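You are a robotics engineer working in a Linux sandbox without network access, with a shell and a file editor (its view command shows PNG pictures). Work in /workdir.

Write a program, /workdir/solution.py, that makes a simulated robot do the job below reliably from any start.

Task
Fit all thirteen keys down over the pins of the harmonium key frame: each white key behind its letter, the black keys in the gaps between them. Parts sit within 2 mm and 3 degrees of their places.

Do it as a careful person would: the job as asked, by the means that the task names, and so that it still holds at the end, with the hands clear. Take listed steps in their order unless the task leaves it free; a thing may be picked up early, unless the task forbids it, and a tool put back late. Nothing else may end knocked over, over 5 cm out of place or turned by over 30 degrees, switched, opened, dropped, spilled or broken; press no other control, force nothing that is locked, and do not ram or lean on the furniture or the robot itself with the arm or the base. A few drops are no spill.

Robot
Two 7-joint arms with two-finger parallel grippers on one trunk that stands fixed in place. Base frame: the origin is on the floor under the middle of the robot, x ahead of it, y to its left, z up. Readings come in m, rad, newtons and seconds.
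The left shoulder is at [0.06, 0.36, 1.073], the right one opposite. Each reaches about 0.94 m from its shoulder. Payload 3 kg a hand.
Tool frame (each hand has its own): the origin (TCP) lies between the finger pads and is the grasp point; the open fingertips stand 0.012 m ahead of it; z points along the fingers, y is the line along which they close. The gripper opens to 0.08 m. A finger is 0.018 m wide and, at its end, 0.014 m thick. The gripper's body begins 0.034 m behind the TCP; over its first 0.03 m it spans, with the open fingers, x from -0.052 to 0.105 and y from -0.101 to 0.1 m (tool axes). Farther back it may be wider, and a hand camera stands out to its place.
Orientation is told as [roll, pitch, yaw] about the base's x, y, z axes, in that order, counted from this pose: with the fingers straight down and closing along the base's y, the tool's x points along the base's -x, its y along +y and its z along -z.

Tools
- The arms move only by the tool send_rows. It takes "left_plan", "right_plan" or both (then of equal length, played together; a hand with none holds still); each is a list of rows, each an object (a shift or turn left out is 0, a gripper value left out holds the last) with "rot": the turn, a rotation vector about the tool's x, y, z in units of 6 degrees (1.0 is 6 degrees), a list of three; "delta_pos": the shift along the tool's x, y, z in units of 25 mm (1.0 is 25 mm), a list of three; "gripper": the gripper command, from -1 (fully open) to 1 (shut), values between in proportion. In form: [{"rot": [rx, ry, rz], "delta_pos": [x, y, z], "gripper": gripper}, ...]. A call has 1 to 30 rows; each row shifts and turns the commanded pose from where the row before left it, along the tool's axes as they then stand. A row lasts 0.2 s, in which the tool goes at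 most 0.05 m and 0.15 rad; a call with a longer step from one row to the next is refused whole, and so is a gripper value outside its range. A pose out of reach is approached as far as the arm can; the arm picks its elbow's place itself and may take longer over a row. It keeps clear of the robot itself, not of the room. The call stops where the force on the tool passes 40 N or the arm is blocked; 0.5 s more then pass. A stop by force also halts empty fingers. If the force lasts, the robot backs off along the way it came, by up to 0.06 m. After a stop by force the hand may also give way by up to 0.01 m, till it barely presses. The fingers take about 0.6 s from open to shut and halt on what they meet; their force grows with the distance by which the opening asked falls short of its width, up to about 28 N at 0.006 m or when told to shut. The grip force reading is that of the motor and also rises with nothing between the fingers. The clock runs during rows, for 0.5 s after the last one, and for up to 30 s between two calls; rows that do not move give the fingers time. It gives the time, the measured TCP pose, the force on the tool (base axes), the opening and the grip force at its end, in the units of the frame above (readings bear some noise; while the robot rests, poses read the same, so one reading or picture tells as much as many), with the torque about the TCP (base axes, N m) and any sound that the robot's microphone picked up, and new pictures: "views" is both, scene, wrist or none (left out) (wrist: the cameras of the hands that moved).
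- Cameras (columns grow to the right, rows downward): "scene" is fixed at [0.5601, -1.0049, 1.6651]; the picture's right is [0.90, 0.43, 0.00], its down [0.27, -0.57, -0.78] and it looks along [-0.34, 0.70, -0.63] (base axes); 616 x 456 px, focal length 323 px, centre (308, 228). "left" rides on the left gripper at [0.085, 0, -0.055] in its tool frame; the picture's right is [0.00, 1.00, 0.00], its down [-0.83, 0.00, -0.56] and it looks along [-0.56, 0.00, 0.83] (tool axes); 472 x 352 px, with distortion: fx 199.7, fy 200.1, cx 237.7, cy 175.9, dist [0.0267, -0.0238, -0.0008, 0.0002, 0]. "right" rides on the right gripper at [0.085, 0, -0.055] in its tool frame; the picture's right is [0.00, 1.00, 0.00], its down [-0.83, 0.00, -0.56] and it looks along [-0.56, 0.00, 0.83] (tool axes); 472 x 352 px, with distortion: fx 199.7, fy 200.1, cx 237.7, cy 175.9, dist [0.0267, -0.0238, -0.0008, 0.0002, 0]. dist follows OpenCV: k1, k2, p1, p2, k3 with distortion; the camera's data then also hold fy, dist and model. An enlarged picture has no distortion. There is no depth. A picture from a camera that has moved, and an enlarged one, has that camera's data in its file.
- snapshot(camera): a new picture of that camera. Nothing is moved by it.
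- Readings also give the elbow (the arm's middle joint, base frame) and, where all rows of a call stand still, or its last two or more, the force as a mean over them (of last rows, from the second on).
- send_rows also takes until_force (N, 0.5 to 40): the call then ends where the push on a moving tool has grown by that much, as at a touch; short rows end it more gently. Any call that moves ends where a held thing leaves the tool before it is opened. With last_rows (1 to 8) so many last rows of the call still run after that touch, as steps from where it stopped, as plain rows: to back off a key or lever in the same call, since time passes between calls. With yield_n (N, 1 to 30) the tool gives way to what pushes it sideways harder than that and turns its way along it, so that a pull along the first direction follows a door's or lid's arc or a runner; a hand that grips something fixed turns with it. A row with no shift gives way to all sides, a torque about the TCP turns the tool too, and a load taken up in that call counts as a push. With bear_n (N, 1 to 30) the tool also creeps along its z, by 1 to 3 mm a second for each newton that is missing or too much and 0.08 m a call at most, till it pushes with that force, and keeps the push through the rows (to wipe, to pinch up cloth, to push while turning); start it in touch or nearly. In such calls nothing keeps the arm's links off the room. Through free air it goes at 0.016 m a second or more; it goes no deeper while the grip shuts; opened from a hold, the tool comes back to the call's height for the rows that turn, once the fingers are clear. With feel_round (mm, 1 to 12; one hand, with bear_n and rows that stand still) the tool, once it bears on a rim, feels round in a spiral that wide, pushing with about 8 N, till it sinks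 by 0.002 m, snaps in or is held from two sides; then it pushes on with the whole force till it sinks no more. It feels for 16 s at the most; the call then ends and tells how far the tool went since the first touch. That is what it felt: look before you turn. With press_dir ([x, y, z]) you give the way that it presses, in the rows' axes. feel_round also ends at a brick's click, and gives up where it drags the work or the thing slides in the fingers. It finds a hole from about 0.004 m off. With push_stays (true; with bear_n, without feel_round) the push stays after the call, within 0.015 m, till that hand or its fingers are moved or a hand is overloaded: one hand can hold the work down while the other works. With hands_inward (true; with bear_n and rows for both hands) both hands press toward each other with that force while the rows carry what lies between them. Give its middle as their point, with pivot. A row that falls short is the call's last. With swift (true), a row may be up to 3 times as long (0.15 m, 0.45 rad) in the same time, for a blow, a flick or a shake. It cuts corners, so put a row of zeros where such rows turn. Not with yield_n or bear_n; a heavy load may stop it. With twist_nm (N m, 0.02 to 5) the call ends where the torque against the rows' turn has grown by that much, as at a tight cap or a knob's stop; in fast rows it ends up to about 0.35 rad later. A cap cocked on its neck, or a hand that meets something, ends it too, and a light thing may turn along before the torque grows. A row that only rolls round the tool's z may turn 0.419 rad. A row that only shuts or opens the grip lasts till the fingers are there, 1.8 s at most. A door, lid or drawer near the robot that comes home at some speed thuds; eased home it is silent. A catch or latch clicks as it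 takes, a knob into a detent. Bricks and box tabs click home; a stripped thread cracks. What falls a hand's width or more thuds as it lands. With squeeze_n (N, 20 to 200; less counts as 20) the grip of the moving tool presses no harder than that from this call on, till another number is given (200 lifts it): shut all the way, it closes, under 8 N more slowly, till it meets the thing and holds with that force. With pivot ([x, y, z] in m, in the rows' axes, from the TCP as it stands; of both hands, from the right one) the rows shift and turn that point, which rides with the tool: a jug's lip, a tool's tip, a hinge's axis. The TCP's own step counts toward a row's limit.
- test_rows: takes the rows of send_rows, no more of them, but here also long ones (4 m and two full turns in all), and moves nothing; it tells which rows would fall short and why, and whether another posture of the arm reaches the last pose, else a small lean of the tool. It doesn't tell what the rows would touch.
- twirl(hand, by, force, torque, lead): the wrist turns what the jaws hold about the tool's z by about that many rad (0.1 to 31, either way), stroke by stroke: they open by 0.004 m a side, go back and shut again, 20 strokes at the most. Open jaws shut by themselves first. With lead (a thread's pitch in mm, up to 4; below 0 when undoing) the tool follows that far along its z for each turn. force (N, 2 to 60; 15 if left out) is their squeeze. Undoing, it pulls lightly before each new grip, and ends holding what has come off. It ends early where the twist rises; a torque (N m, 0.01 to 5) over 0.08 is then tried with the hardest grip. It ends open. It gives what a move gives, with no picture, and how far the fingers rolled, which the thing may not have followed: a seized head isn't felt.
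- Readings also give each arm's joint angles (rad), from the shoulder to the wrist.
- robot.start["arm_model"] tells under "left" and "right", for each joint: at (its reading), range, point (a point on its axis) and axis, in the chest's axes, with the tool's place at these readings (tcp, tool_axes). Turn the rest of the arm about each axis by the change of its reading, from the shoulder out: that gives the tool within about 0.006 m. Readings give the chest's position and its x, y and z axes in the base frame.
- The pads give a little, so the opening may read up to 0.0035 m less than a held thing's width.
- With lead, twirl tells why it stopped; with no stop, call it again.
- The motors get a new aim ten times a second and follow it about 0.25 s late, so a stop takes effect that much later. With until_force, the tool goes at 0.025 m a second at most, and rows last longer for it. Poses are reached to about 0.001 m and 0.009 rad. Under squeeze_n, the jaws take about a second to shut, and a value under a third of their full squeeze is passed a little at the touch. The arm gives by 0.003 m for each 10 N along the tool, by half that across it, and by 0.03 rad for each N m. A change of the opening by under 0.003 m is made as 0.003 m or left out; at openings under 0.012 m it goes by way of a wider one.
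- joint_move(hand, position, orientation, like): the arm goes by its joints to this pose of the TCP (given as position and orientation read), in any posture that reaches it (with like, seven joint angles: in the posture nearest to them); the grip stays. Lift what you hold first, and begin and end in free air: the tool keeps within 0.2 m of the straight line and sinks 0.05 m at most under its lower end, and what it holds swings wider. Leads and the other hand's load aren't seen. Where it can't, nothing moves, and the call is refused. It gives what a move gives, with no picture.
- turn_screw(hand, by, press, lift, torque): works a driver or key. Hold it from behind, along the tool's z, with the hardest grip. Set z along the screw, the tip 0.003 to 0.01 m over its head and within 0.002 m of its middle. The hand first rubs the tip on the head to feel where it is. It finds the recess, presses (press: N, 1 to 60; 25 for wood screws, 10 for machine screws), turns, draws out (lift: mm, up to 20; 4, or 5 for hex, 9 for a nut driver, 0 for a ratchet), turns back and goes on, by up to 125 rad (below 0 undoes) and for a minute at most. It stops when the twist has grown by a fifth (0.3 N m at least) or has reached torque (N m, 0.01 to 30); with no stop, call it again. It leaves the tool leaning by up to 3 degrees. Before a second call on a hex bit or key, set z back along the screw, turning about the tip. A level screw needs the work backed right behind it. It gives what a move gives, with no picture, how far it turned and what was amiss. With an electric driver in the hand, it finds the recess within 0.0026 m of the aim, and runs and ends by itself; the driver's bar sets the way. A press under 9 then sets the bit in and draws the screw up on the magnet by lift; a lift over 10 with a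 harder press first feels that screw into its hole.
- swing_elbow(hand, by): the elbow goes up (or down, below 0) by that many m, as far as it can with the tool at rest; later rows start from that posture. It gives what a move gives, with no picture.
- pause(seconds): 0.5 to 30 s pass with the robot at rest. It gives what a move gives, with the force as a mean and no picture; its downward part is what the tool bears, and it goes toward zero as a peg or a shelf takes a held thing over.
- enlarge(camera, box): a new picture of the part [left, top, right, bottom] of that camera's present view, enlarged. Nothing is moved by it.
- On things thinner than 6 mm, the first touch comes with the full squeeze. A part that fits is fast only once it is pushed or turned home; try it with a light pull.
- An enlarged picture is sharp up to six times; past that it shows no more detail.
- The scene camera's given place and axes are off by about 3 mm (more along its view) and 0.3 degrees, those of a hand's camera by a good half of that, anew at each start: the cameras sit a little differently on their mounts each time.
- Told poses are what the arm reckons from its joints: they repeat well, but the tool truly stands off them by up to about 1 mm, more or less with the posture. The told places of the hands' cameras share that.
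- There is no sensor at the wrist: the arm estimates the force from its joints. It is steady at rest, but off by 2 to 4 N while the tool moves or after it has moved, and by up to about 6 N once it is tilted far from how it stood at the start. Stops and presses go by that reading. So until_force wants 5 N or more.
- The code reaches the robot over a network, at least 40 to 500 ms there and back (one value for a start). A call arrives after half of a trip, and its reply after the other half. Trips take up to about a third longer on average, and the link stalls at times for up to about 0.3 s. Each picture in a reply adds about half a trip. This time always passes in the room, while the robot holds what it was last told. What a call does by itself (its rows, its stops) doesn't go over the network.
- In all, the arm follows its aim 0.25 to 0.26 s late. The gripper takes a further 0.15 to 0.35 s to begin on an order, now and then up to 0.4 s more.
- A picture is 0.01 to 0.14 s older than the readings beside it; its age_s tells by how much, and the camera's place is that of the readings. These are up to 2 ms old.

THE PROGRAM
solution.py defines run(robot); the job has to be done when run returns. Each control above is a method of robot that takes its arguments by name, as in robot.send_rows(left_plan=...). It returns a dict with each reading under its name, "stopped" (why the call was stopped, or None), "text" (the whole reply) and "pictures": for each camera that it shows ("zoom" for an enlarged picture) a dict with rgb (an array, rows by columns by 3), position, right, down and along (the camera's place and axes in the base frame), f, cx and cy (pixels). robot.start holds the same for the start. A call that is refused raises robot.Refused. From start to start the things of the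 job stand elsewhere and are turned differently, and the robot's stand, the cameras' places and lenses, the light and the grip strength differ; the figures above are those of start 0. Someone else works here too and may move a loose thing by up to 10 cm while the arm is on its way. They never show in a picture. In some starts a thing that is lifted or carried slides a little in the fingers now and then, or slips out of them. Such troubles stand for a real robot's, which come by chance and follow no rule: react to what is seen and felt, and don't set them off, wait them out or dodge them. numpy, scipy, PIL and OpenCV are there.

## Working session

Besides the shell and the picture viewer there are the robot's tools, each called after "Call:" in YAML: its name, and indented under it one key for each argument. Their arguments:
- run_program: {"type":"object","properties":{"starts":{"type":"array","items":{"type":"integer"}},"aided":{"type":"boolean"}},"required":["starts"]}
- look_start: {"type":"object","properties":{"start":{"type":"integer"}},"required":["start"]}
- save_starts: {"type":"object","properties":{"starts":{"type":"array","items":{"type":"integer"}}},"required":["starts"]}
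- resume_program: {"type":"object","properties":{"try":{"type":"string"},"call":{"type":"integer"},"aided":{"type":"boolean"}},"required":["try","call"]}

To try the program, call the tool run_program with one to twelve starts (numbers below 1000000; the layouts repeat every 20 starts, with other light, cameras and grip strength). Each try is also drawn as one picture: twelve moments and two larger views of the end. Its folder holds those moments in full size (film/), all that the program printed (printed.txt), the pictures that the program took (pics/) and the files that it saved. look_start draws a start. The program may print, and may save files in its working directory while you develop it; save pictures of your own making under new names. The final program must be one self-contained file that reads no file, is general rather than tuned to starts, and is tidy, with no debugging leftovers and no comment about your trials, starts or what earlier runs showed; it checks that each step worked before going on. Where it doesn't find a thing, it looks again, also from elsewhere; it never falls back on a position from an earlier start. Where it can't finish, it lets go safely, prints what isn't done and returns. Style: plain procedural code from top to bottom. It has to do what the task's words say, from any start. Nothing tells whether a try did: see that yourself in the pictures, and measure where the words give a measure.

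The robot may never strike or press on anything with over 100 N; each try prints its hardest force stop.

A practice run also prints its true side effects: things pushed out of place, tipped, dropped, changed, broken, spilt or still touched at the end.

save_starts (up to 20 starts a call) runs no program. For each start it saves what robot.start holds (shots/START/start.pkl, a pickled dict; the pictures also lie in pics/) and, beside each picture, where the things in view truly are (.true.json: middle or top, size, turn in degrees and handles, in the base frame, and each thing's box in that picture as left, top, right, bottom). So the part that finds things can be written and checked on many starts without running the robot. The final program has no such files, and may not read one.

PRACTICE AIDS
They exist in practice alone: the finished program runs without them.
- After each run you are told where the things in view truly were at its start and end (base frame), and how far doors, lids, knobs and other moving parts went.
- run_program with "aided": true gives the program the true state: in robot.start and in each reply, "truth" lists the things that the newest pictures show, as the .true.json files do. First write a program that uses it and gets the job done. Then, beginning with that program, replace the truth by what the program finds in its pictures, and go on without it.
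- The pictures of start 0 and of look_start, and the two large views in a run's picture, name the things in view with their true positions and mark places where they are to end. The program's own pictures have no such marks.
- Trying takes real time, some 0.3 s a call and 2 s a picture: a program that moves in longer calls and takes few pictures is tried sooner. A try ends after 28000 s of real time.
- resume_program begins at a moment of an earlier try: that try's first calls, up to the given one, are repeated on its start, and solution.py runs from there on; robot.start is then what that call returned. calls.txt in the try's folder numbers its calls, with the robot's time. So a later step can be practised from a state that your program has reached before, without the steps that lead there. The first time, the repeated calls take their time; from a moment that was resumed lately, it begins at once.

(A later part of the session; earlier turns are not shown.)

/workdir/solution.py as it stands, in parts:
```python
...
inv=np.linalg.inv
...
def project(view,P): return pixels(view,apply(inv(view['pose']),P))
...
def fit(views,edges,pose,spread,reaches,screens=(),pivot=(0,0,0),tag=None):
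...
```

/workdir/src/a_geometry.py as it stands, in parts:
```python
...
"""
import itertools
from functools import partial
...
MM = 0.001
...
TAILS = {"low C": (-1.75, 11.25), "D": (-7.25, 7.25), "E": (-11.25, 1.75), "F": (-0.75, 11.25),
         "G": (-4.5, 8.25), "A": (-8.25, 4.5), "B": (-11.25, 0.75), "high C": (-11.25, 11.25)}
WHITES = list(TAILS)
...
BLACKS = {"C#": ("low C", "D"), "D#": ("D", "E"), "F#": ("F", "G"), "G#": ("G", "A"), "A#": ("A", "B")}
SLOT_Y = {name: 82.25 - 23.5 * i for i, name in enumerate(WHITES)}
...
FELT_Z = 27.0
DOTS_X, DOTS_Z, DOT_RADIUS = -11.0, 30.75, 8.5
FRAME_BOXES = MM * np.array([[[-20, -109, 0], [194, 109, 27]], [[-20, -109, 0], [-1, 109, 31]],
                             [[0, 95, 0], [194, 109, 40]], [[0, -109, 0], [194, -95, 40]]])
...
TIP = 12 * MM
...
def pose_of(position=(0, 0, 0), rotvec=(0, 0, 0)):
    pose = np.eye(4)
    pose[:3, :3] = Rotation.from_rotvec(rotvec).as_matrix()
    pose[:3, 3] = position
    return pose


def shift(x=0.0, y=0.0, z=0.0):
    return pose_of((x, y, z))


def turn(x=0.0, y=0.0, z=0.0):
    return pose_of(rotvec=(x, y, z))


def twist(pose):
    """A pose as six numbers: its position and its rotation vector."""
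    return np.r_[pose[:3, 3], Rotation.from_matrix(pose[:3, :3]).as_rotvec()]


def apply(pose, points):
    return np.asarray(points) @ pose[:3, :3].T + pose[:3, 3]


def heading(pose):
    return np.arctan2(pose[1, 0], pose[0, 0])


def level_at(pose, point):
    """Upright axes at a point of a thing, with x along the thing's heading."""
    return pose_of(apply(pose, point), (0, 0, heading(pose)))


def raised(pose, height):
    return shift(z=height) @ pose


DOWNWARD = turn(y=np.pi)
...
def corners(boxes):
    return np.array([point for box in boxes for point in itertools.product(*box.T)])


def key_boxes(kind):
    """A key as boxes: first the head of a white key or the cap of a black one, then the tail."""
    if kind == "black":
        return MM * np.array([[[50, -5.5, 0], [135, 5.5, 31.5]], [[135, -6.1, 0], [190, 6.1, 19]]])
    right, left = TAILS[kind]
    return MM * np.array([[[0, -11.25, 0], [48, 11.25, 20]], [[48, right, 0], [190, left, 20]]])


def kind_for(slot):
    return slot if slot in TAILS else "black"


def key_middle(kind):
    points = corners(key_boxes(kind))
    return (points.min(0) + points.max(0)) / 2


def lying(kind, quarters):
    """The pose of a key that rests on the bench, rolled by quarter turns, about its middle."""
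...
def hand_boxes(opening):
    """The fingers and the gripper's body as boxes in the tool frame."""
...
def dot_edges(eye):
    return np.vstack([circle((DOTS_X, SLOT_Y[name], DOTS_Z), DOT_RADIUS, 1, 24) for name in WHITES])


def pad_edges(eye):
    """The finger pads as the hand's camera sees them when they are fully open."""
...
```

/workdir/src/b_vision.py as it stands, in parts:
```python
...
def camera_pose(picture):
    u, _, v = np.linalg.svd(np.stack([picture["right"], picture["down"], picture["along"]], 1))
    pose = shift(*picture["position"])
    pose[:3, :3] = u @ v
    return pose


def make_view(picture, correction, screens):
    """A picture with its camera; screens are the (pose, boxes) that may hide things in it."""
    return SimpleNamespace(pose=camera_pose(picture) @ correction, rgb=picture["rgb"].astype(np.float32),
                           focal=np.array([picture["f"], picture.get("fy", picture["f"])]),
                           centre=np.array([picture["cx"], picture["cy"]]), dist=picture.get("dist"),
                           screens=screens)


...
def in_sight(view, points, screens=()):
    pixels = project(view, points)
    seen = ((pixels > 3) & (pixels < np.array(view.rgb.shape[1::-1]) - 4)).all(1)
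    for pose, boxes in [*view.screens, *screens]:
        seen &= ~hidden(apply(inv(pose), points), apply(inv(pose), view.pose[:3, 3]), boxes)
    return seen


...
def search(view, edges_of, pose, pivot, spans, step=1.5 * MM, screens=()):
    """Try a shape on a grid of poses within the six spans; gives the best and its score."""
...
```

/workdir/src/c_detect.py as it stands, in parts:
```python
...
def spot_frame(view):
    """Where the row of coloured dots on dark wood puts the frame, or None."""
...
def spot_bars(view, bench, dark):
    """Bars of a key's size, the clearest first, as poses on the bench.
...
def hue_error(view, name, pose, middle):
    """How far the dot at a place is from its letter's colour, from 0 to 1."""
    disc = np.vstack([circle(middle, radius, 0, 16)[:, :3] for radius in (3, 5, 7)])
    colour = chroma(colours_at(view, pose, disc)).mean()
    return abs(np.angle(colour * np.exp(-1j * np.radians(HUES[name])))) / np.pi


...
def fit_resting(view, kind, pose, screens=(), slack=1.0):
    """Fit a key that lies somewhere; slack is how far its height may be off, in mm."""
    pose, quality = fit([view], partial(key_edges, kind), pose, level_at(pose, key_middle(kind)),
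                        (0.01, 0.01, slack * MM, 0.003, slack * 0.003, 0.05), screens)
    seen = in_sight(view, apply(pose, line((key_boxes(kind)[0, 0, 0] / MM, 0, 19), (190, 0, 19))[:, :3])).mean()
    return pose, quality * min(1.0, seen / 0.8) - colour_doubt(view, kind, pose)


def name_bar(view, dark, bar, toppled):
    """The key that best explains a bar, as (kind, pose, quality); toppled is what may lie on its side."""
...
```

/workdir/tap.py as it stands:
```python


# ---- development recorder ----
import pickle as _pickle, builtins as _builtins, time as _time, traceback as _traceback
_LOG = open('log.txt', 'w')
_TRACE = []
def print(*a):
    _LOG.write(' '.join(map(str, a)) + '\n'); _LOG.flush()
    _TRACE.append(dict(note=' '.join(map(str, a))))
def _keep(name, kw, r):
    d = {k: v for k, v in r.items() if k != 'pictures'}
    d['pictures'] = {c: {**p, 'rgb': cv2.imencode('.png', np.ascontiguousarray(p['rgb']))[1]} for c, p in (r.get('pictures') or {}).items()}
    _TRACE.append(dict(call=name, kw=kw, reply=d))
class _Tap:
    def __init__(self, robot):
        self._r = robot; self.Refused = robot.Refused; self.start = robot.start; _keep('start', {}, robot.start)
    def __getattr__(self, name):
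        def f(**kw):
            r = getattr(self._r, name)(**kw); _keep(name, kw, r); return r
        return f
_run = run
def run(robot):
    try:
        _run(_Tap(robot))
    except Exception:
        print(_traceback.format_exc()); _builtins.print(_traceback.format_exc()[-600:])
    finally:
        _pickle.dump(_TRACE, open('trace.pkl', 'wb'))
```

```bash
cd /workdir && cat > src/d_robot.py <<'EOF'
# ---------------------------------------------------------------- moving a hand and looking with it

REACH = 0.78


def told_pose(reply, name):
    pose = shift(*reply[name + "_position"])
    pose[:3, :3] = Rotation.from_euler("xyz", reply[name + "_orientation"]).as_matrix()
    return pose @ DOWNWARD


def make_hand(robot, name):
    """A hand's state.  aim is its commanded pose, tool its pose at the last look, held a key's pose in it."""
    aim = told_pose(robot.start, name)
    model = robot.start["arm_model"][name]
    shoulder = np.add(robot.start["chest position"], model["point"][0])
    return SimpleNamespace(robot=robot, name=name, reply=robot.start, aim=aim, tool=aim, view=None, held=None,
                           mount=inv(aim) @ camera_pose(robot.start["pictures"][name]), correction=np.eye(4),
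                           shoulder=shoulder, wrist_middle=np.mean(model["range"][6]),
                           park=shift(0.45, np.sign(shoulder[1]) * 0.45, shoulder[2]) @ DOWNWARD)


def width(hand):
    return hand.reply[hand.name + "_width"]


def stretch(hand, pose):
    return norm(pose[:2, 3] - hand.shoulder[:2])


def move(hand, goals, step=0.035, opening=None, rest=0, look=False, **options):
    """Take the tool through the poses in straight lines; tells whether it got there unhindered."""
    rows, aim = [], hand.aim
    for goal in goals:
        way = twist(inv(aim) @ goal)
        count = int(max(norm(way[:3]) / step, norm(way[3:]) / 0.14)) + 1
        poses = [aim @ pose_of(way[:3] * i / count, way[3:] * i / count) for i in range(count + 1)]
        for row in [twist(inv(before) @ after) for before, after in zip(poses, poses[1:])] + [np.zeros(6)]:
            rows.append({"delta_pos": (row[:3] / 0.025).tolist(), "rot": (np.degrees(row[3:]) / 6).tolist()})
        aim = goal
    rows += [{"delta_pos": [0, 0, 0]} for _ in range(rest + look)]
    if opening is not None:
        rows[0]["gripper"] = 1 - min(opening, 0.08) / 0.04
    while rows:
        plan, rows = rows[:30], rows[30:]
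        hand.reply = hand.robot.send_rows(**{hand.name + "_plan": plan}, **options,
                                          views="wrist" if look and not rows else "none")
        if hand.reply["stopped"]:
            break
    error = twist(inv(aim) @ told_pose(hand.reply, hand.name))
    arrived = not hand.reply["stopped"] and norm(error[:3]) < 0.004 and norm(error[3:]) < 0.04
    if not arrived: print('      short', hand.name, str(hand.reply["stopped"])[:40], np.round(error * 1000, 1), hand.reply[hand.name + "_ft_force"])  # DEV
    hand.aim = aim @ pose_of(0.3 * error[:3], 0.3 * error[3:]) if arrived else told_pose(hand.reply, hand.name)
    if look:
        take_view(hand, hand.reply if arrived else hand.robot.snapshot(camera=hand.name))
    return arrived


def take_view(hand, reply):
    picture = reply["pictures"][hand.name]
    hand.tool = camera_pose(picture) @ inv(hand.mount)
    hand.view = make_view(picture, hand.correction, [(hand.tool, hand_boxes(width(hand)))])


def closer(hand, points):
    """The hand's view enlarged about some points, where that shows more."""
    size = np.array(hand.view.rgb.shape[1::-1])
    pixels = project(hand.view, points)
    low, high = np.clip([pixels.min(0) - 14, pixels.max(0) + 14], 0, size)
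    share = max(*((high - low) / size), 0.2)
    if share > 0.8:
        return hand.view
    low = np.clip((low + high - share * size) / 2, 0, (1 - share) * size)
    reply = hand.robot.enlarge(camera=hand.name, box=np.r_[low, low + share * size].astype(int).tolist())
    return make_view(reply["pictures"]["zoom"], hand.correction, hand.view.screens)


def travel(hand, goal, height, **options):
    """Go to a pose by way of a safe height, turning the wrist the way that it has room for."""
    yaw = heading(hand.aim)
    room = hand.wrist_middle - hand.reply[hand.name + "_joint angles"][6]
    by = room + (heading(goal) - yaw - room + np.pi) % (2 * np.pi) - np.pi
    if abs(by) > 1:
        height += 0.07
    start, end = (raised(pose, max(0.0, height - pose[2, 3])) for pose in (hand.aim, goal))
    if abs(by) > 1:
        middle = pose_of((start[:3, 3] + end[:3, 3]) / 2, (0, 0, yaw + by / 2 - np.pi)) @ DOWNWARD
        return move(hand, [start, middle, end, goal], **options)
    return move(hand, [start, end, goal], **options)


def lower(hand, goal, step=0.004, **options):
    """Go down gently; a touch counts only if it repeats, since the force reading wanders."""
    for _ in range(2):
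        if move(hand, [goal], step, until_force=7, **options):
            return True
        move(hand, [raised(hand.aim, 0.003)], **options)
    return False


def calibrate(hand):
    """Find out from the open finger pads how the camera sits on its mount."""
    points = apply(hand.tool, pad_edges(None)[:, :3])
    views = [closer(hand, half) for half in np.split(points, 2)]
    for view in views:
        view.screens = []
    guess, _ = search(SimpleNamespace(**{**vars(hand.view), "screens": []}), pad_edges, hand.tool, hand.tool,
                      (0.004, 0.004, 0.004, 0, 0, 0), 0.7 * MM)
    pads, quality = fit(views, pad_edges, guess, guess, [0.005] * 3 + [1e-4] * 3, reaches=(1.5, 1.0, 0.7, 0.5))
    print('  pads', hand.name, np.round(twist(inv(hand.tool) @ pads)[:3] * 1000, 2), round(quality, 2))  # DEV
    if quality > 0.6:
        hand.correction = inv(hand.mount) @ inv(pads) @ hand.tool @ hand.mount
    return quality > 0.6


EOF
cat > src/e_map.py <<'EOF'
# ---------------------------------------------------------------- knowing where things are

def bench(job):
    return job.frame[2, 3]


def seat(job, slot):
    return job.frame @ shift(0, SLOT_Y[slot] * MM, FELT_Z * MM)


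def solids(job, but=None):
    """All that is known to be there, as (pose, boxes), but for one key."""
    keys = [key for key in [*job.loose, *job.fitted.values()] if key is not but]
    return [(job.frame, FRAME_BOXES)] + [(key.pose, key_boxes(key.kind)) for key in keys]


def covered(things, point, margin):
    """Whether a point lies over or under one of the things."""
    for pose, boxes in things:
        points = corners(boxes) @ (inv(level_at(pose, (0, 0, 0))) @ pose)[:3, :3].T
        here = apply(inv(level_at(pose, (0, 0, 0))), point)
        if ((here > points.min(0) - margin) & (here < points.max(0) + margin))[:2].all():
            return True
    return False


def missing(job):
    """The kinds of key that are neither fitted nor known to lie anywhere."""
    wanted = Counter(kind_for(slot) for slot in SLOT_Y if slot not in job.fitted)
    return list(wanted - Counter(key.kind for key in job.loose))


def bring(job, hand):
    """Make room for a hand by parking the other one."""
    other = job.hands[hand is job.hands[0]]
    if norm(other.aim[:3, 3] - other.park[:3, 3]) > 0.01:
        travel(other, other.park, other.park[2, 3])


def look_from(job, position, yaw=0.0):
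    """Look down from a place with the nearest free hand; gives that hand, or None."""
    pose = pose_of(position, (0, 0, yaw)) @ DOWNWARD
    hand = min((hand for hand in job.hands if hand.held is None), key=lambda hand: stretch(hand, pose))
    if stretch(hand, pose) > REACH:
        return None
    bring(job, hand)
    travel(hand, pose, position[2], opening=0.08, look=True)
    return hand


def measure_frame(job, hand, guess, screens=()):
    """Fit the frame's dots near a guess, and take that as its place if they are the right ones."""
    to_dots = shift(DOTS_X * MM, 0, DOTS_Z * MM)
    pose, _ = search(hand.view, dot_edges, guess, guess @ to_dots, (0.009, 0.009, 0, 0, 0, 0.04), screens=screens)
    view = closer(hand, apply(pose, dot_edges(None)[:, :3]))
    pose, quality = fit([view], dot_edges, pose, pose @ to_dots, (0.005, 0.005, 0.004, 0.004, 0.002, 0.02), screens)
    middles = np.array([(DOTS_X, SLOT_Y[name], DOTS_Z) for name in WHITES])
    errors = [hue_error(view, name, pose, middle) for name, middle, seen
              in zip(WHITES, middles, in_sight(view, apply(pose, middles * MM), screens)) if seen]
    print('    frame', hand.name, np.round(twist(inv(guess) @ pose) * 1000, 1), round(quality, 2), np.round(errors, 2))  # DEV
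    if quality < 0.7 or len(errors) < 3 or np.median(errors) > 0.12:
        return False
    pose = level_at(pose, to_dots[:3, 3]) @ inv(to_dots)
    for key in job.fitted.values():
        key.pose = pose @ inv(job.frame) @ key.pose
    job.frame = pose
    return True


def find_frame(job):
    """Look over the bench till the frame shows, starting where it was last seen."""
    height = job.hands[0].park[2, 3]
    places = [(x, y, height) for x in (0.58, 0.68, 0.48) for y in (0, -0.15, 0.15, -0.3, 0.3)]
    if job.frame is not None:
        places.insert(0, (*apply(job.frame, (0, 0, 0))[:2], height))
    for place in places:
        hand = look_from(job, place)
        guess = spot_frame(hand.view) if hand else None
        if guess is not None and measure_frame(job, hand, guess):
            return True
    return False


def spot_keys(job, view, toppled):
    """Add the keys that a view shows, and that are not yet known, to the loose ones."""
    for dark in (False, True):
        wanted = [kind for kind in missing(job) if (kind == "black") == dark]
        for bar in spot_bars(view, bench(job), dark) if wanted else ():
            if abs(apply(inv(view.pose), bar[:3, 3])[0]) > 0.15 or covered(solids(job), bar[:3, 3], 0.004):
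                continue
            kind, pose, quality = name_bar(view, dark, bar, wanted if toppled else [])
            middle = apply(pose, key_middle(kind)) if quality > 0.75 else None
            if middle is None or kind not in missing(job) or covered(solids(job), middle, 0):
                continue
            if sum(other == kind and norm(place - middle) < 0.01 for other, place in job.mistaken) < 2:
                job.loose.append(SimpleNamespace(kind=kind, pose=pose, failures=0))
                job.lain.append(middle)
                print('  spotted', kind, np.round(middle, 3), round(np.degrees(heading(pose))), round(pose[2, 2], 1), round(quality, 2))  # DEV


def survey(job, near=None):
    """Look along the bench for the missing keys, and again from elsewhere while any are left."""
    x, y, _ = apply(job.frame, FRAME_BOXES[0].mean(0))
    row = y + np.arange(-0.42, 0.5, 0.13)
    if near is not None:
        row = sorted([near[1], *row], key=lambda aside: abs(aside - near[1]))
    rounds = [(x - 0.045, 0.0, 0.0), (x + 0.05, 0.06, 0.0), (x - 0.12, -0.06, 0.0), (x + 0.03, 0.08, -np.pi / 2)]
    for number, (ahead, offset, yaw) in enumerate(rounds):
        for aside in row:
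            if not missing(job):
                return
            hand = look_from(job, (ahead, aside + offset, bench(job) + 0.25), yaw)
            if hand:
                spot_keys(job, hand.view, toppled=number > 0 or near is not None)


def confirm(job, hand, key):
    """Measure a loose key from close above; forget it if it isn't there."""
    screens = solids(job, but=key)
    guess, _ = search(hand.view, partial(key_edges, key.kind), key.pose, level_at(key.pose, key_middle(key.kind)),
                      (0.009, 0.006, 0, 0, 0, 0.04), screens=screens)
    pose, quality = fit_resting(hand.view, key.kind, guess, screens, slack=2.0)
    print('    confirm', key.kind, np.round(twist(inv(key.pose) @ pose) * 1000, 1), round(quality, 2), round((pose[2, 3] - bench(job)) * 1000, 1))  # DEV
    if quality < 0.75:
        job.mistaken.append((key.kind, apply(key.pose, key_middle(key.kind))))
        forget(job, key)
        return False
    key.pose = pose
    return True


def forget(job, key):
    job.loose = [other for other in job.loose if other is not key]
    job.last_seen = apply(key.pose, key_middle(key.kind))


EOF
cat > src/f_handle.py <<'EOF'
# ---------------------------------------------------------------- picking a key up and putting it down

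GRIP_DEPTH = 8 * MM
CARRY_HEIGHT = 75 * MM


def balance_point(kind):
    return {"black": 102, "high C": 90}.get(kind, 82) * MM


def grasp_at(key, x):
    """The tool's pose in a key's frame that takes it by its top at x, and the key's width there."""
    box = key_boxes(key.kind)[0 if key.kind == "black" else 1]
    upright = turn(x=-np.round(np.arctan2(key.pose[2, 1], key.pose[2, 2]) / (np.pi / 2)) * np.pi / 2)
    _, wide, high = np.abs(upright[:3, :3].T @ (box[1] - box[0]))
    return shift(x, *box.mean(0)[1:]) @ upright @ shift(z=high / 2 - GRIP_DEPTH + TIP) @ DOWNWARD, wide


def filling(pose, boxes):
    """Points that fill the boxes, a few mm apart."""
    grids = [np.meshgrid(*[np.linspace(low, high, int((high - low) / 0.004) + 2) for low, high in box.T]) for box in boxes]
    return apply(pose, np.vstack([np.stack(grid, -1).reshape(-1, 3) for grid in grids]))


def clearance(points, pose, boxes):
    """How far the nearest of the points stays from some boxes."""
    local = apply(inv(pose), points)[:, None]
    return np.maximum(boxes[:, 0] - local, local - boxes[:, 1]).max(2).min(initial=1.0)


def plan_grasp(job, key):
    """Where to take a key: near its balance point, with room for the fingers."""
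    middle = apply(key.pose, key_middle(key.kind))
    things = [filling(*thing) for thing in solids(job, but=key)]
    things = [points[norm(points - middle, axis=1) < 0.09] for points in things]
    plans = []
    for x in np.arange(62 if key.kind != "black" else 66, 127, 4) * MM:
        grasp, wide = grasp_at(key, x)
        for margin in (0.008, 0.004):
            gaps = [clearance(points, key.pose @ grasp, hand_boxes(wide + margin)) for points in things]
            merit = min(*gaps, 0.003) - 0.04 * abs(x - balance_point(key.kind)) + 0.3 * margin
            plans.append(SimpleNamespace(merit=merit, grasp=grasp, wide=wide, opening=wide + margin, gap=min(gaps),
                                         nearest=solids(job, but=key)[np.argmin(gaps)][0]))
    return max(plans, key=lambda plan: plan.merit)


def measure_held(hand, key, sharp=False):
    """Measure a key in the fingers, where it can slide and swing but hardly go aside."""
    if width(hand) < 0.005:
        return False
    edges_of = partial(key_edges, key.kind)
    before = hand.tool @ hand.held
    found, _ = search(hand.view, edges_of, before, hand.tool, (0.008, 0, 0.006, 0, 0.2, 0), MM)
    views = [hand.view]
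    if sharp:
        front, tail = key_boxes(key.kind)
        front[1, 0], tail[0, 0] = front[0, 0] + 0.04, 0.13
        views = [closer(hand, apply(found, corners([box]))) for box in (front, tail)]
    spread = (0.002, 0.0005, 0.001, 0.003, 0.02, 0.005)
    fits = [fit(views, edges_of, guess, hand.tool, spread, reaches=(1.5, 1.0, 0.7, 0.6)) for guess in (before, found)]
    pose, quality = fits[fits[1][1] > fits[0][1] + 0.03]
    print('    held', 'sharp' if sharp else '', np.round(twist(inv(hand.tool) @ pose @ inv(hand.held)) * 1000, 1), [round(f[1], 2) for f in fits], width(hand))  # DEV
    if quality > 0.6:
        hand.held = inv(hand.tool) @ pose
    return quality > 0.6


def pick(job, hand, key):
    """Grip a key and lift it clear; tells whether the hand then holds it."""
    bring(job, hand)
    grasp, wide = grasp_at(key, balance_point(key.kind))
    arrived = travel(hand, raised(key.pose @ grasp, 0.06), bench(job) + 0.11, opening=wide + 0.008, look=True)
    if not arrived or not confirm(job, hand, key):
        return False
    plan = plan_grasp(job, key)
    print('    plan x', round(plan.grasp[0, 3] * 1000), 'gap', round(plan.gap * 1000, 1), 'margin', round((plan.opening - plan.wide) * 1000))  # DEV
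    goal = key.pose @ plan.grasp @ inv(hand.tool) @ hand.aim
    move(hand, [raised(goal, 0.03)], opening=plan.opening, rest=1)
    if not lower(hand, goal, 0.005):
        move(hand, [raised(goal, 0.06)])
        return False
    move(hand, [hand.aim], opening=0.0, rest=2, look=True, squeeze_n=200)
    hand.held = inv(hand.tool) @ key.pose
    hand.held = shift(y=-apply(hand.held, plan.grasp[:3, 3])[1]) @ hand.held
    if abs(width(hand) - wide) > 0.003 or not measure_held(hand, key):
        let_go(job, hand, key, plan.opening)
        return False
    forget(job, key)
    move(hand, [raised(hand.aim, CARRY_HEIGHT)], 0.02, look=True)
    return still_held(job, hand, key)


def still_held(job, hand, key, sharp=False):
    """Check the key in the fingers; if it has slipped out, have it searched for below."""
    if width(hand) > 0.005:
        measure_held(hand, key, sharp)
        return True
    print('  SLIPPED OUT')  # DEV
    job.last_seen = hand.aim[:3, 3]
    hand.held = None
    move(hand, [raised(hand.aim, 0.06)], rest=4)
    return False


def let_go(job, hand, key, opening):
    move(hand, [hand.aim], opening=opening, rest=3)
    hand.held = None
    move(hand, [raised(hand.aim, 0.05)])


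def carry(job, hand, pose, **options):
    """Bring the held key to a pose, over all that stands on the bench."""
    goal = pose @ inv(hand.held)
    height = bench(job) + CARRY_HEIGHT + goal[2, 3] - pose[2, 3]
    return travel(hand, goal, height, step=0.03, **options)


def steer(hand, pose):
    """The aim that takes the held key from where it was just seen to a pose."""
    return pose @ inv(hand.tool @ hand.held) @ hand.aim


def free_place(job, key, hands):
    """A pose in the row of keys that is bare and within reach of the hands, or None."""
    points = np.vstack([filling(*thing) for thing in solids(job, but=key)])
    points = points[points[:, 2] < bench(job) + 0.025]
    lain = np.array(job.lain)
    room = MM * np.array([[[-100, -12, -50], [100, 12, 50]]])
    places = []
    for x in np.median(lain[:, 0]) - np.array([0.0, 0.015, 0.03]):
        for y in np.arange(lain[:, 1].min(), lain[:, 1].max(), 0.005):
            place = shift(x, y, bench(job))
            if all(stretch(hand, place) < REACH - 0.02 for hand in hands):
                gap = clearance(points[np.abs(points[:, 1] - y) < 0.06], place, room)
                places.append((min(gap, 0.03) - 0.02 * abs(y - key.pose[1, 3]), gap, place))
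    _, gap, place = max(places, key=lambda item: item[0], default=(0, 0, None))
    return place if gap > 0.012 else None


def put_down(job, hand, key, place):
    """Lay the held key on the bench."""
    quarters = int(np.round(np.arctan2(key.pose[2, 1], key.pose[2, 2]) / (np.pi / 2))) % 4
    pose = place @ lying(key.kind, quarters)
    carry(job, hand, raised(pose, 0.045), look=True)
    if not still_held(job, hand, key):
        return
    goal = steer(hand, pose)
    move(hand, [raised(goal, 0.025)])
    lower(hand, raised(goal, -0.001))
    let_go(job, hand, key, width(hand) + 0.008)
    key.pose = pose
    job.loose.append(key)


# ---------------------------------------------------------------- fitting a key over its pins

def holes(slot):
    """The front and rear pin holes in a key's underside."""
    return MM * np.array([(26, 0, 0), (176, np.mean(TAILS[slot]), 0)] if slot in TAILS else [(68, 0, 0), (176, 0, 0)])


def misplacement(slot, pose, target):
    """How far each of a key's holes is from where it should be, in the target's axes."""
    return apply(inv(target) @ pose, holes(slot)) - holes(slot)


def line_up(job, hand, key, slot, aside):
    """Hold the key just over its pins, going by a view of both it and the frame."""
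    forward = min(0.0, 0.072 - inv(hand.held)[0, 3])
    for last_chance in (False, True):
        carry(job, hand, seat(job, slot) @ shift(forward, aside, 0.045), look=True)
        if not still_held(job, hand, key, sharp=True):
            return False
        if measure_frame(job, hand, job.frame, [(hand.tool @ hand.held, key_boxes(key.kind))]):
            break
        if last_chance or not find_frame(job):
            return False
        bring(job, hand)
    target = seat(job, slot) @ shift(0, aside, 0.03)
    for _ in range(4):
        move(hand, [steer(hand, target)], 0.01, look=True)
        if not still_held(job, hand, key):
            return False
        print('    off', np.round(misplacement(slot, hand.tool @ hand.held, target).ravel() * 1000, 2))  # DEV
        if (np.abs(misplacement(slot, hand.tool @ hand.held, target)) < np.array([0.6, 0.3, 1.0]) * MM).all():
            break
    return True


def sink(job, hand, key, slot, aside):
    """Lower the key till both pins are in it; False if it catches on anything."""
    for height in (0.017, GRIP_DEPTH + 0.002):
        before = hand.held
        free = lower(hand, steer(hand, seat(job, slot) @ shift(0, aside, height)), 0.003, look=True)
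        if not still_held(job, hand, key):
            return False
        print('    at', np.round(misplacement(slot, hand.tool @ hand.held, seat(job, slot)).ravel() * 1000, 2), free)  # DEV
        if not free or np.abs(misplacement(slot, hand.held, before)[:, 2]).max() > 0.003:
            return False
    return True


def measure_fitted(job, hand, slots):
    """Look at keys in the frame from two sides; gives how far each is out of its place."""
    views = []
    for side in (-1, 1):
        y = np.mean([SLOT_Y[slot] for slot in slots]) * MM + side * 0.04
        travel(hand, job.frame @ shift(0.07, y, 0.115) @ DOWNWARD, bench(job) + 0.115, opening=0.08, look=True)
        measure_frame(job, hand, job.frame)
        views.append(hand.view)
    errors = {}
    for slot in slots:
        key = job.fitted[slot]
        pose, quality = fit(views, partial(key_edges, key.kind), seat(job, slot), seat(job, slot) @ shift(0.1, 0, 0.02),
                            (0.002, 0.002, 0.005, 0.01, 0.04, 0.01), solids(job, but=key))
        print('    seated', slot, np.round(misplacement(slot, pose, seat(job, slot)).ravel() * 1000, 1), round(quality, 2))  # DEV
        errors[slot] = np.abs(misplacement(slot, pose, seat(job, slot))).max() if quality > 0.5 else np.inf
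    return errors


def insert(job, hand, key, slot):
    """Fit the held key, trying a little to either side if it catches."""
    left, right = (SLOT_Y[slot] + step in [SLOT_Y[other] for other in job.fitted] for step in (23.5, -23.5))
    lean = 0.5 * (right - left) if slot in TAILS else 0.0
    for aside in MM * (lean + np.array([0, 0.6, -0.6, 1.2, -1.2])):
        if not line_up(job, hand, key, slot, aside):
            return
        if sink(job, hand, key, slot, aside):
            let_go(job, hand, key, width(hand) + 0.006)
            key.pose = seat(job, slot)
            job.fitted[slot] = key
            measure_fitted(job, hand, [slot])
            return
        if hand.held is None:
            return
        print('  CAUGHT')  # DEV
        move(hand, [raised(hand.aim, 0.03)], 0.01)


EOF
cat > src/g_main.py <<'EOF'
# ---------------------------------------------------------------- the job

def open_slots(job):
    """The slots that may be filled now: white ones first."""
    slots = [slot for slot in SLOT_Y if slot not in job.fitted]
    known = [key.kind for key in job.loose]
    whites = [slot for slot in slots if slot in known]
    return whites or [slot for slot in slots if slot in BLACKS and all(side in job.fitted for side in BLACKS[slot])]


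def choose(job):
    """The easiest next step as (key, slot, hand that takes the key, hand that fits it), or None."""
    options = []
    for key in job.loose:
        slots = [slot for slot in open_slots(job) if kind_for(slot) == key.kind]
        plan = plan_grasp(job, key) if slots else None
        for slot, taker, fitter in itertools.product(slots, job.hands, job.hands):
            ends = key.pose @ plan.grasp, seat(job, slot) @ shift(plan.grasp[0, 3])
            longest = max(stretch(taker, ends[0]), stretch(fitter, ends[1]))
            apart = bool(job.fitted) and all(abs(SLOT_Y[slot] - SLOT_Y[other]) > 24 for other in job.fitted)
            cost = (longest + 5 * (longest > REACH) + (taker is not fitter) + 1.5 * (plan.gap < 0) + 3 * apart
                    + 2 * key.failures + 0.2 * norm(ends[0][:3, 3] - ends[1][:3, 3]))
            options.append((cost, key, slot, taker, fitter))
    return min(options, key=lambda option: option[0])[1:] if options else None


def advance(job, key, slot, taker, fitter):
    """Fit a key, or else move it, or the key that blocks it, to a better place."""
    plan = plan_grasp(job, key)
    blocker = next((other for other in job.loose if other.pose is plan.nearest), None) if plan.gap < 0 else None
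    if blocker and plan_grasp(job, blocker).gap > plan.gap:
        key, slot = blocker, None
        taker = fitter = min(job.hands, key=lambda hand: stretch(hand, key.pose @ shift(0.1)))
    print('STEP', key.kind, slot, taker.name, fitter.name, 't', taker.reply['time'])  # DEV
    if not pick(job, taker, key):
        key.failures += 1
        return
    if slot and taker is fitter:
        insert(job, taker, key, slot)
        key.failures += 1
    if taker.held is not None:
        place = free_place(job, key, [taker, fitter])
        put_down(job, taker, key, place if place is not None else level_at(key.pose, key_middle(key.kind) * [1, 1, 0]))


def run(robot):
    job = SimpleNamespace(hands=[make_hand(robot, "left"), make_hand(robot, "right")], frame=None,
                          loose=[], fitted={}, lain=[], mistaken=[], last_seen=None)
    for hand in sorted(job.hands, key=lambda hand: norm(hand.aim[:3, 3] - hand.park[:3, 3])):
        for ahead in (0.0, -0.08, 0.08):
            travel(hand, shift(ahead) @ hand.park, hand.park[2, 3], opening=0.08, rest=2, look=True)
            if calibrate(hand):
                break
    if find_frame(job):
        for _ in range(60):
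            survey(job, job.last_seen)
            step = choose(job)
            if step is None:
                break
            advance(job, *step)
    for hand in job.hands:
        bring(job, hand)
    undone = [slot for slot in SLOT_Y if slot not in job.fitted]
    print("Not fitted: " + ", ".join(undone) if undone else "All thirteen keys are fitted.")
EOF
sed -i 's/^import itertools$/import itertools\nfrom collections import Counter/' src/a_geometry.py
cat > build.sh <<'EOF'
#!/bin/bash
cd /workdir
if [ "$1" = final ]; then cat src/*.py | grep -v '# DEV$' > solution.py; else cat src/*.py tap.py $1 > solution.py; fi
python3 -m py_compile solution.py && wc -l solution.py
EOF
chmod +x build.sh; ./build.sh
```

```text
1047 solution.py
```

Call:
run_program:
  starts: [100]

```text
start 100: the program ran to its end; ended at 533 s after 282 calls; force stops 0; side effects: none; picture: runs/010_start100/film.png
truly, at the start (base frame, m): harmonium key frame middle [0.598, -0.044, 0.826], turned -92.0 degrees; white low c key middle [0.626, -0.298, 0.81], turned -90.0 degrees; black key middle [0.713, 0.147, 0.816], turned -92.0 degrees; white d key middle [0.591, -0.456, 0.81], turned -90.0 degrees; black key middle [0.649, -0.251, 0.816], turned -91.0 degrees; white e key middle [0.637, 0.309, 0.81], turned -89.0 degrees; white f key middle [0.697, 0.408, 0.81], turned -77.0 degrees; black key middle [0.645, 0.344, 0.816], turned -90.0 degrees; white g key middle [0.612, 0.106, 0.81], turned -90.0 degrees; black key middle [0.587, -0.394, 0.816], turned -102.0 degrees; white a key middle [0.602, -0.203, 0.81], turned -94.0 degrees; black key middle [0.639, 0.245, 0.816], turned -75.0 degrees; white b key middle [0.627, -0.341, 0.81], turned -90.0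 degrees; white high c key middle [0.666, 0.186, 0.81], turned -92.0 degrees; music box lid middle [0.867, -0.005, 0.882], turned to -0.0 degrees (shut 0.0, open 100.0); typewriter stop key middle [0.882, 0.258, 0.848], slid to -0.0 (shut 0.0, open 0.012)
truly, at the end (base frame, m): harmonium key frame middle [0.599, -0.044, 0.826], turned -92.0 degrees; white low c key middle [0.608, 0.038, 0.837], turned -92.0 degrees; black key middle [0.634, 0.0, 0.843], turned -92.0 degrees; white d key middle [0.608, 0.015, 0.837], turned -92.0 degrees; black key middle [0.631, -0.095, 0.843], turned -92.0 degrees; white e key middle [0.607, -0.009, 0.837], turned -92.0 degrees; white f key middle [0.606, -0.032, 0.837], turned -92.0 degrees; black key middle [0.632, -0.041, 0.843], turned -91.0 degrees; white g key middle [0.606, -0.055, 0.837], turned -92.0 degrees; black key middle [0.632, -0.068, 0.843], turned -91.0 degrees; white a key middle [0.606, -0.079, 0.837], turned -91.0 degrees; black key middle [0.634, 0.029, 0.843], turned -92.0 degrees; white b key middle [0.605, -0.103, 0.837], turned -92.0 degrees; white high c key middle [0.605, -0.126, 0.837], turned -91.0 degrees; lighter trigger middle [0.775, -0.352, 0.83], slid to -0.0 (shut 0.0, open 0.003); long gas lighter middle [0.775, -0.384, 0.812], turned -90.0 degrees
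truly, parts that move: music box lid turns from 0 (shut) to 100 (open) degrees: -0 at the start, -0 to -0 on the way, -0 at the end; typewriter stop key slides from 0 (shut) to 12 (open) mm: -0 at the start, -0 to -0 on the way, -0 at the end; lighter trigger slides from 0 (shut) to 3 (open) mm: -0 at the start, -0 to -0 on the way, -0 at the end; typewriter comma key slides from 0 (shut) to 12 (open) mm: -0 at the start, -0 to -0 on the way, -0 at the end; typewriter space bar slides from 0 (shut) to 10 (open) mm: -0 at the start, -0 to -0 on the way, -0 at the end; typewriter M key slides from 0 (shut) to 12 (open) mm: -0 at the start, -0 to -0 on the way, -0 at the end; music box crank turns from 0 (shut) to 360 (open) degrees: -0 at the start, -0 to -0 on the way, -0 at the end; typewriter C key slides from 0 (shut) to 12 (open) mm: -0 at the start, -0 to -0 on the way, -0 at the end
```

```bash
cd /workdir && ls runs | tail -3 && cut -c1-150 runs/010_start100/log.txt | head -90; echo ...; cut -c1-150 runs/010_start100/log.txt | tail -60
```

```text
009_start108
009_start109
010_start100
  pads right [-0.52  1.46 -0.03] 0.99
  pads left [ 0.57 -1.03 -0.28] 0.97
    frame right [ 0.6  0.5  1.1  0.8 -0.   1.1] 0.95 [0.02 0.07 0.04 0.02 0.01 0.07 0.1  0.02]
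  spotted B [ 0.627 -0.342  0.812] 0 1.0 0.87
  spotted D [ 0.591 -0.457  0.812] 0 1.0 0.91
  spotted black [ 0.588 -0.394  0.816] -12 1.0 0.95
  spotted A [ 0.602 -0.204  0.811] -4 1.0 0.98
  spotted low C [ 0.627 -0.298  0.811] 0 1.0 1.0
  spotted black [ 0.649 -0.251  0.817] 0 1.0 0.97
  spotted G [0.611 0.105 0.81 ] 0 1.0 0.96
  spotted high C [0.663 0.184 0.81 ] -2 1.0 0.96
  spotted black [0.711 0.145 0.817] -2 1.0 0.92
  spotted E [0.635 0.307 0.811] 1 1.0 0.84
  spotted black [0.637 0.244 0.816] 15 1.0 0.99
  spotted F [0.694 0.406 0.811] 13 1.0 0.9
  spotted black [0.643 0.342 0.816] 0 1.0 0.79
STEP A A right right t 33.7
    confirm A [0.4 0.8 0.2 0.  4.9 0.3] 0.98 0.3
    plan x 82 gap 7.5 margin 8
    held  [-0.6 -0.2  0.7 -0.  -5.2  2.1] [0.98, 0.98] 0.0124
    held  [-0.1  0.   0.1 -0.1  0.1 -0.2] [0.97, 0.97] 0.0124
    held sharp [ 0.1  0.1 -0.3 -0.1  1.  -1.1] [0.96, 0.96] 0.0124
    frame right [-0.1  0.2  0.   0.9 -0.   0.2] 0.95 [0.02 0.07 0.03 0.01 0.01 0.05 0.09 0.02]
    held  [ 0.  -0.1  0.2 -0.1 -0.   0.3] [0.98, 0.98] 0.0124
    off [-0.36 -0.22 -0.69 -0.37 -0.37 -0.19]
    held  [-0.  -0.   0.  -0.1 -0.2 -0. ] [0.98, 0.98] 0.0124
    off [0.54 0.22 0.83 0.54 0.08 0.23]
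    held  [ 0.  -0.  -0.  -0.1 -0.6  1.5] [0.96, 0.96] 0.0124
    at [-0.45 -0.18 17.16 -0.45  0.06 16.85] True
    held  [ 0.   0.  -0.  -0.1 -0.9  3.2] [0.97, 0.97] 0.0124
    at [ 0.28  0.45 10.02  0.27  0.42 10.66] True
    frame right [-0.1 -0.1  0.2  0.3 -0.   0.7] 0.99 [0.06 0.04 0.02 0.02 0.01 0.1  0.02]
    frame right [ 0.3  0.2 -0.3  1.2 -0.   0. ] 0.97 [0.02 0.07 0.04 0.02 0.02 0.   0.1  0.02]
    seated A [-0.   0.2 -0.9 -0.  -0.1 -0.7] 0.98
STEP B B right right t 79.9
    confirm B [1.1 1.2 0.2 0.1 5.7 0.8] 0.97 0.6
    plan x 82 gap 8.4 margin 8
    held  [-0.9 -0.2  1.   0.2 -6.6  0.9] [0.96, 0.96] 0.0116
    held  [-0.1 -0.   0.1  0.  -1.5 -0.4] [0.79, 0.72] 0.0116
    held sharp [ 0.3  0.1 -0.6  0.3  3.9 -1.3] [0.96, 0.96] 0.0116
    frame right [-0.2 -0.2  0.   0.4 -0.  -0.3] 0.99 [0.06 0.04 0.01 0.02 0.   0.08 0.02]
    held  [-0.3 -0.1  0.5  0.1 -2.9  0.7] [0.99, 0.86] 0.0116
    off [ 0.4   0.   -0.6   0.39 -0.06  0.37]
    held  [ 0.  -0.   0.   0.1  0.3 -0.1] [0.98, 0.82] 0.0116
    at [ 0.07 -0.3  17.63  0.07 -0.34 17.31] True
    held  [ 0.1  0.  -0.1  0.2  0.7 -0.3] [0.99, 0.84] 0.0116
    at [-0.23 -0.23  9.93 -0.23 -0.24  9.47] True
    frame right [ 0.  -0.   0.1 -0.2  0.   0.1] 1.0 [0.03 0.02 0.03 0.   0.03 0.02]
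    frame right [ 0.1  0.1 -0.2  0.9 -0.   0.2] 0.98 [0.02 0.04 0.03 0.02 0.03 0.   0.02 0.02]
    seated B [-0.7 -0.2 -0.9 -0.8 -0.5 -0.7] 0.99
STEP G G left left t 48.9
    confirm G [ 1.3  1.1 -1.   0.   3.  -1. ] 0.99 -1.9
    plan x 82 gap 4.9 margin 8
    held  [-0.4 -0.2 -0.   0.2 -1.8 -2.6] [0.98, 0.98] 0.0124
    held  [-0.1 -0.   0.1  0.  -0.9 -0.5] [0.95, 0.95] 0.0124
    held sharp [ 0.3  0.2 -0.4 -0.1  2.2 -1.3] [0.93, 0.92] 0.0124
    frame left [-1.5 -0.4 -1.1 -0.8 -0.  -2.6] 0.96 [0.02 0.02 0.   0.02 0.01 0.02 0.03 0.02]
    held  [-0.2 -0.1  0.3  0.  -1.6  0.7] [0.98, 0.98] 0.0124
    off [-0.04  0.01 -0.35 -0.04  0.17  0.21]
    held  [ 0.2 -0.  -0.2 -0.  -2.4  1.3] [0.91, 0.91] 0.0124
    at [-0.53  0.37 16.44 -0.53  0.15 16.09] True
    held  [ 0.7 -0.  -0.6 -0.1  3.6 -0.1] [0.91, 0.91] 0.0124
    at [-0.36  0.3  11.28 -0.36  0.09 10.47] True
    frame left [ 0.4 -0.3 -0.1 -1.2  0.   0. ] 0.99 [0.02 0.04 0.03 0.02 0.01 0.02 0.03 0.02]
    frame left [-0.5 -0.2  0.1 -0.5 -0.   0.4] 0.98 [0.02 0.02 0.01 0.02 0.01 0.02 0.03 0.02]
    seated G [ 0.2  0.4 -0.9  0.2 -0.1 -1.4] 0.99
STEP F F left left t 146.9
    confirm F [ 3.   1.  -2.   0.   0.9 -1.8] 0.93 -1.2
    plan x 82 gap 20.1 margin 8
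    held  [-0.1 -0.2 -0.3  0.1  0.1 -1.3] [0.93, 0.93] 0.0116
    held  [-0.1 -0.1  0.2  0.2 -0.8 -1. ] [0.9, 0.9] 0.0116
    held sharp [ 0.4  0.2 -0.6  0.1  3.4 -0.2] [0.96, 0.95] 0.0116
    frame left [ 0.2  0.2  0.  -0.8 -0.  -0. ] 0.98 [0.02 0.01 0.   0.07 0.02 0.02 0.03 0.02]
    held  [-0.1 -0.2  0.2  0.  -1.1  0.7] [0.94, 0.91] 0.0116
    off [ 0.28  0.7  -0.39  0.31 -0.24 -0.66]
    held  [-0.2 -0.   0.2  0.1 -1.5 -0.2] [0.99, 0.99] 0.0116
    off [ 0.65 -0.18  0.18  0.64  0.22  0.74]
    held  [ 0.1  0.  -0.1  0.   0.6  0. ] [0.97, 0.88] 0.0116
    off [-0.52 -0.49 -0.75 -0.54 -0.13 -0.93]
    held  [-0.  -0.   0.   0.1 -0.2 -0.1] [0.98, 0.95] 0.0116
    off [ 0.4   0.03  0.08  0.39  0.44 -0.09]
    held  [ 0.1  0.  -0.1  0.1 -0.1  0.2] [0.98, 0.92] 0.0116
    at [-0.49  1.53 17.49 -0.46  0.55 17.29] True
    held  [ 0.1  0.  -0.1  0.1 -0.   1.8] [0.97, 0.94] 0.0116
    at [-0.4   0.62  9.68 -0.4   0.36 10.51] True
    frame left [ 0.1 -0.1 -0.1 -1.  -0.  -0.2] 0.97 [0.02 0.02 0.   0.04 0.01 0.02 0.04 0.02]
    frame left [ 0.1  0.1  0.2 -0.8 -0.   0.1] 0.98 [0.02 0.01 0.   0.04 0.   0.02 0.03 0.02]
    seated F [-0.7  0.3 -1.1 -0.6 -0.4 -1.4] 0.99
STEP E E left left t 183.4
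    confirm E [ 1.5  1.4 -0.9  0.1  4.4  0.5] 0.98 -0.3
...
    plan x 102 gap 1000.0 margin 8
    held  [-0.1 -0.3  0.  -1.9 -3.7  2.5] [0.72, 0.56] 0.0106
    held  [-0.1  0.   0.3 -1.7 -5.4 -0.1] [0.88, 0.88] 0.0106
    held sharp [ 0.  -0.  -0.9 -2.   6.1  0.4] [0.97, 0.97] 0.0106
    frame right [ 1.1  0.4  1.1  0.9 -0.   2.2] 0.99 [0.02 0.01 0.01 0.01 0.02 0.   0.01 0.02]
    held  [ 0.2 -0.   0.4 -1.4 -2.8  1.1] [0.9, 0.7] 0.0106
    off [ 0.02 -0.55 -0.55  0.02 -1.01 -0.57]
    held  [-0.  -0.   0.1 -0.9 -0.8  0.4] [0.92, 0.73] 0.0106
    off [-0.44 -0.38 -0.05 -0.44  0.08  0.49]
    held  [ 0.   0.  -0.  -0.3  0.1 -0.4] [0.95, 0.73] 0.0106
    off [-0.31  0.12  0.48 -0.32  0.64 -0.24]
    held  [-0.1 -0.   0.1  0.4 -0.8 -0. ] [0.95, 0.95] 0.0106
    off [ 0.72  0.52 -0.23  0.71  0.09  0.42]
    held  [ 0.9 -0.  -0.5  0.1  1.1  0.2] [0.83, 0.85] 0.0106
    at [-1.13  0.31 16.99 -1.13 -0.18 16.68] True
    held  [ 0.2  0.1 -0.3  0.9  2.5  0.6] [0.79, 0.78] 0.0106
    at [-0.35 -0.3  10.53 -0.35 -0.12 10.26] True
    frame right [ 0.1  0.1  0.2  0.1 -0.   0.1] 0.99 [0.02 0.01 0.01 0.01 0.02 0.   0.01 0.02]
    frame right [ 0.3  0.2 -0.5  0.9 -0.   0.2] 0.98 [0.02 0.01 0.01 0.01 0.02 0.   0.01 0.03]
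    seated G# [ 0.6 -0.5 -0.1  0.6 -0.3  0.1] 0.9
STEP black D# left left t 415.6
    confirm black [ 1.8  1.4 -1.  -0.4  2.1 -1.9] 1.0 -1.0
    plan x 102 gap 28.2 margin 8
    held  [-0.3 -0.2 -0.4 -2.5 -0.3 -1. ] [0.9, 0.9] 0.0108
    held  [-0.1 -0.   0.  -2.9 -0.5  0.6] [0.94, 0.94] 0.0108
    held sharp [-0.1  0.2 -0.2 -4.  -0.  -1.8] [0.96, 0.95] 0.0108
    frame left [-1.4 -0.9 -0.8 -0.7  0.  -2.6] 0.97 [0.02 0.   0.01 0.04 0.01 0.02 0.04 0.03]
    held  [ 0.4 -0.2  0.3 -1.5 -2.9  1.7] [0.93, 0.73] 0.0108
    off [-0.15  0.55 -0.64 -0.16  0.62  0.28]
    held  [-0.  -0.   0.1 -2.2 -0.7  0.7] [0.9, 0.9] 0.0108
    off [ 0.18 -0.47 -0.06  0.18 -0.46 -0.32]
    held  [-0.  -0.   0.  -2.1 -0.   0.5] [0.92, 0.92] 0.0108
    off [ 0.2  -0.42 -0.09  0.2  -0.45 -0.37]
    held  [ 0.  -0.   0.  -1.  -0.2 -0.2] [0.94, 0.95] 0.0108
    off [-0.24  0.43  0.54 -0.24  0.39  0.77]
    held  [ 1.2  0.  -0.4 -0.4 -1.7  1.7] [0.89, 0.89] 0.0106
    at [-1.19  0.78 17.33 -1.19  0.55 17.72] True
    held  [ 1.9  0.2 -1.4 -0.8  5.3  1. ] [0.84, 0.77] 0.0106
    at [-2.27  0.09 12.02 -2.27 -0.39 11.41] True
    frame left [ 0.3  0.2 -0.1 -0.8 -0.  -0.5] 0.96 [0.02 0.   0.01 0.04 0.01 0.02 0.04 0.03]
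    frame left [ 0.   0.1 -0.2 -0.1  0.   0. ] 0.99 [0.02 0.   0.01 0.04 0.01 0.02 0.05]
    seated D# [ 0.7 -0.  -0.5  0.7 -0.5 -0.5] 0.92
STEP black F# left left t 491.8
    confirm black [ 1.3  1.2 -0.6 -0.3  1.1 -1.7] 1.0 0.1
    plan x 102 gap 1000.0 margin 8
    held  [ 0.1 -0.2 -0.4 -1.9  1.9 -3.1] [0.7, 0.7] 0.0108
    held  [-0.1 -0.   0.  -2.3  1.  -0.5] [0.9, 0.9] 0.0108
    held sharp [ 0.1  0.3 -0.1 -3.8 -2.  -2.7] [0.9, 0.89] 0.0106
    frame left [-0.1 -0.1  0.1 -0.6  0.   0. ] 0.98 [0.02 0.   0.01 0.04 0.01 0.02 0.04 0.03]
    held  [ 0.2 -0.3  0.2 -1.8 -2.4  1. ] [0.93, 0.69] 0.0106
    off [-0.48 -0.12 -0.71 -0.48 -0.09 -0.35]
    held  [ 1.7 -0.  -0.6 -0.5 -4.5  2.3] [0.85, 0.86] 0.0106
    at [-1.63  0.22 17.18 -1.63 -0.06 17.5 ] True
      short left stopped in row 5 (left hand): the force  [ 0.9 -0.3 -0.9 -6.6  6.9  1.2] [-0.4, -0.5, 1.0]
    held  [ 1.3  0.2 -1.   0.1  5.5  1.2] [0.76, 0.72] 0.0106
    at [-2.6   0.04 11.77 -2.6  -0.33 11.07] True
    frame left [ 0.1 -0.2 -0.2 -1.  -0.  -0.1] 0.99 [0.02 0.   0.01 0.04 0.01 0.02 0.04 0.03]
    frame left [ 0.2  0.1  0.2 -0.5 -0.   0.2] 0.96 [0.02 0.   0.01 0.04 0.01 0.02 0.04 0.03]
    seated F# [ 0.6 -0.6 -0.7  0.6 -0.6 -0.7] 0.91
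All thirteen keys are fitted.
```

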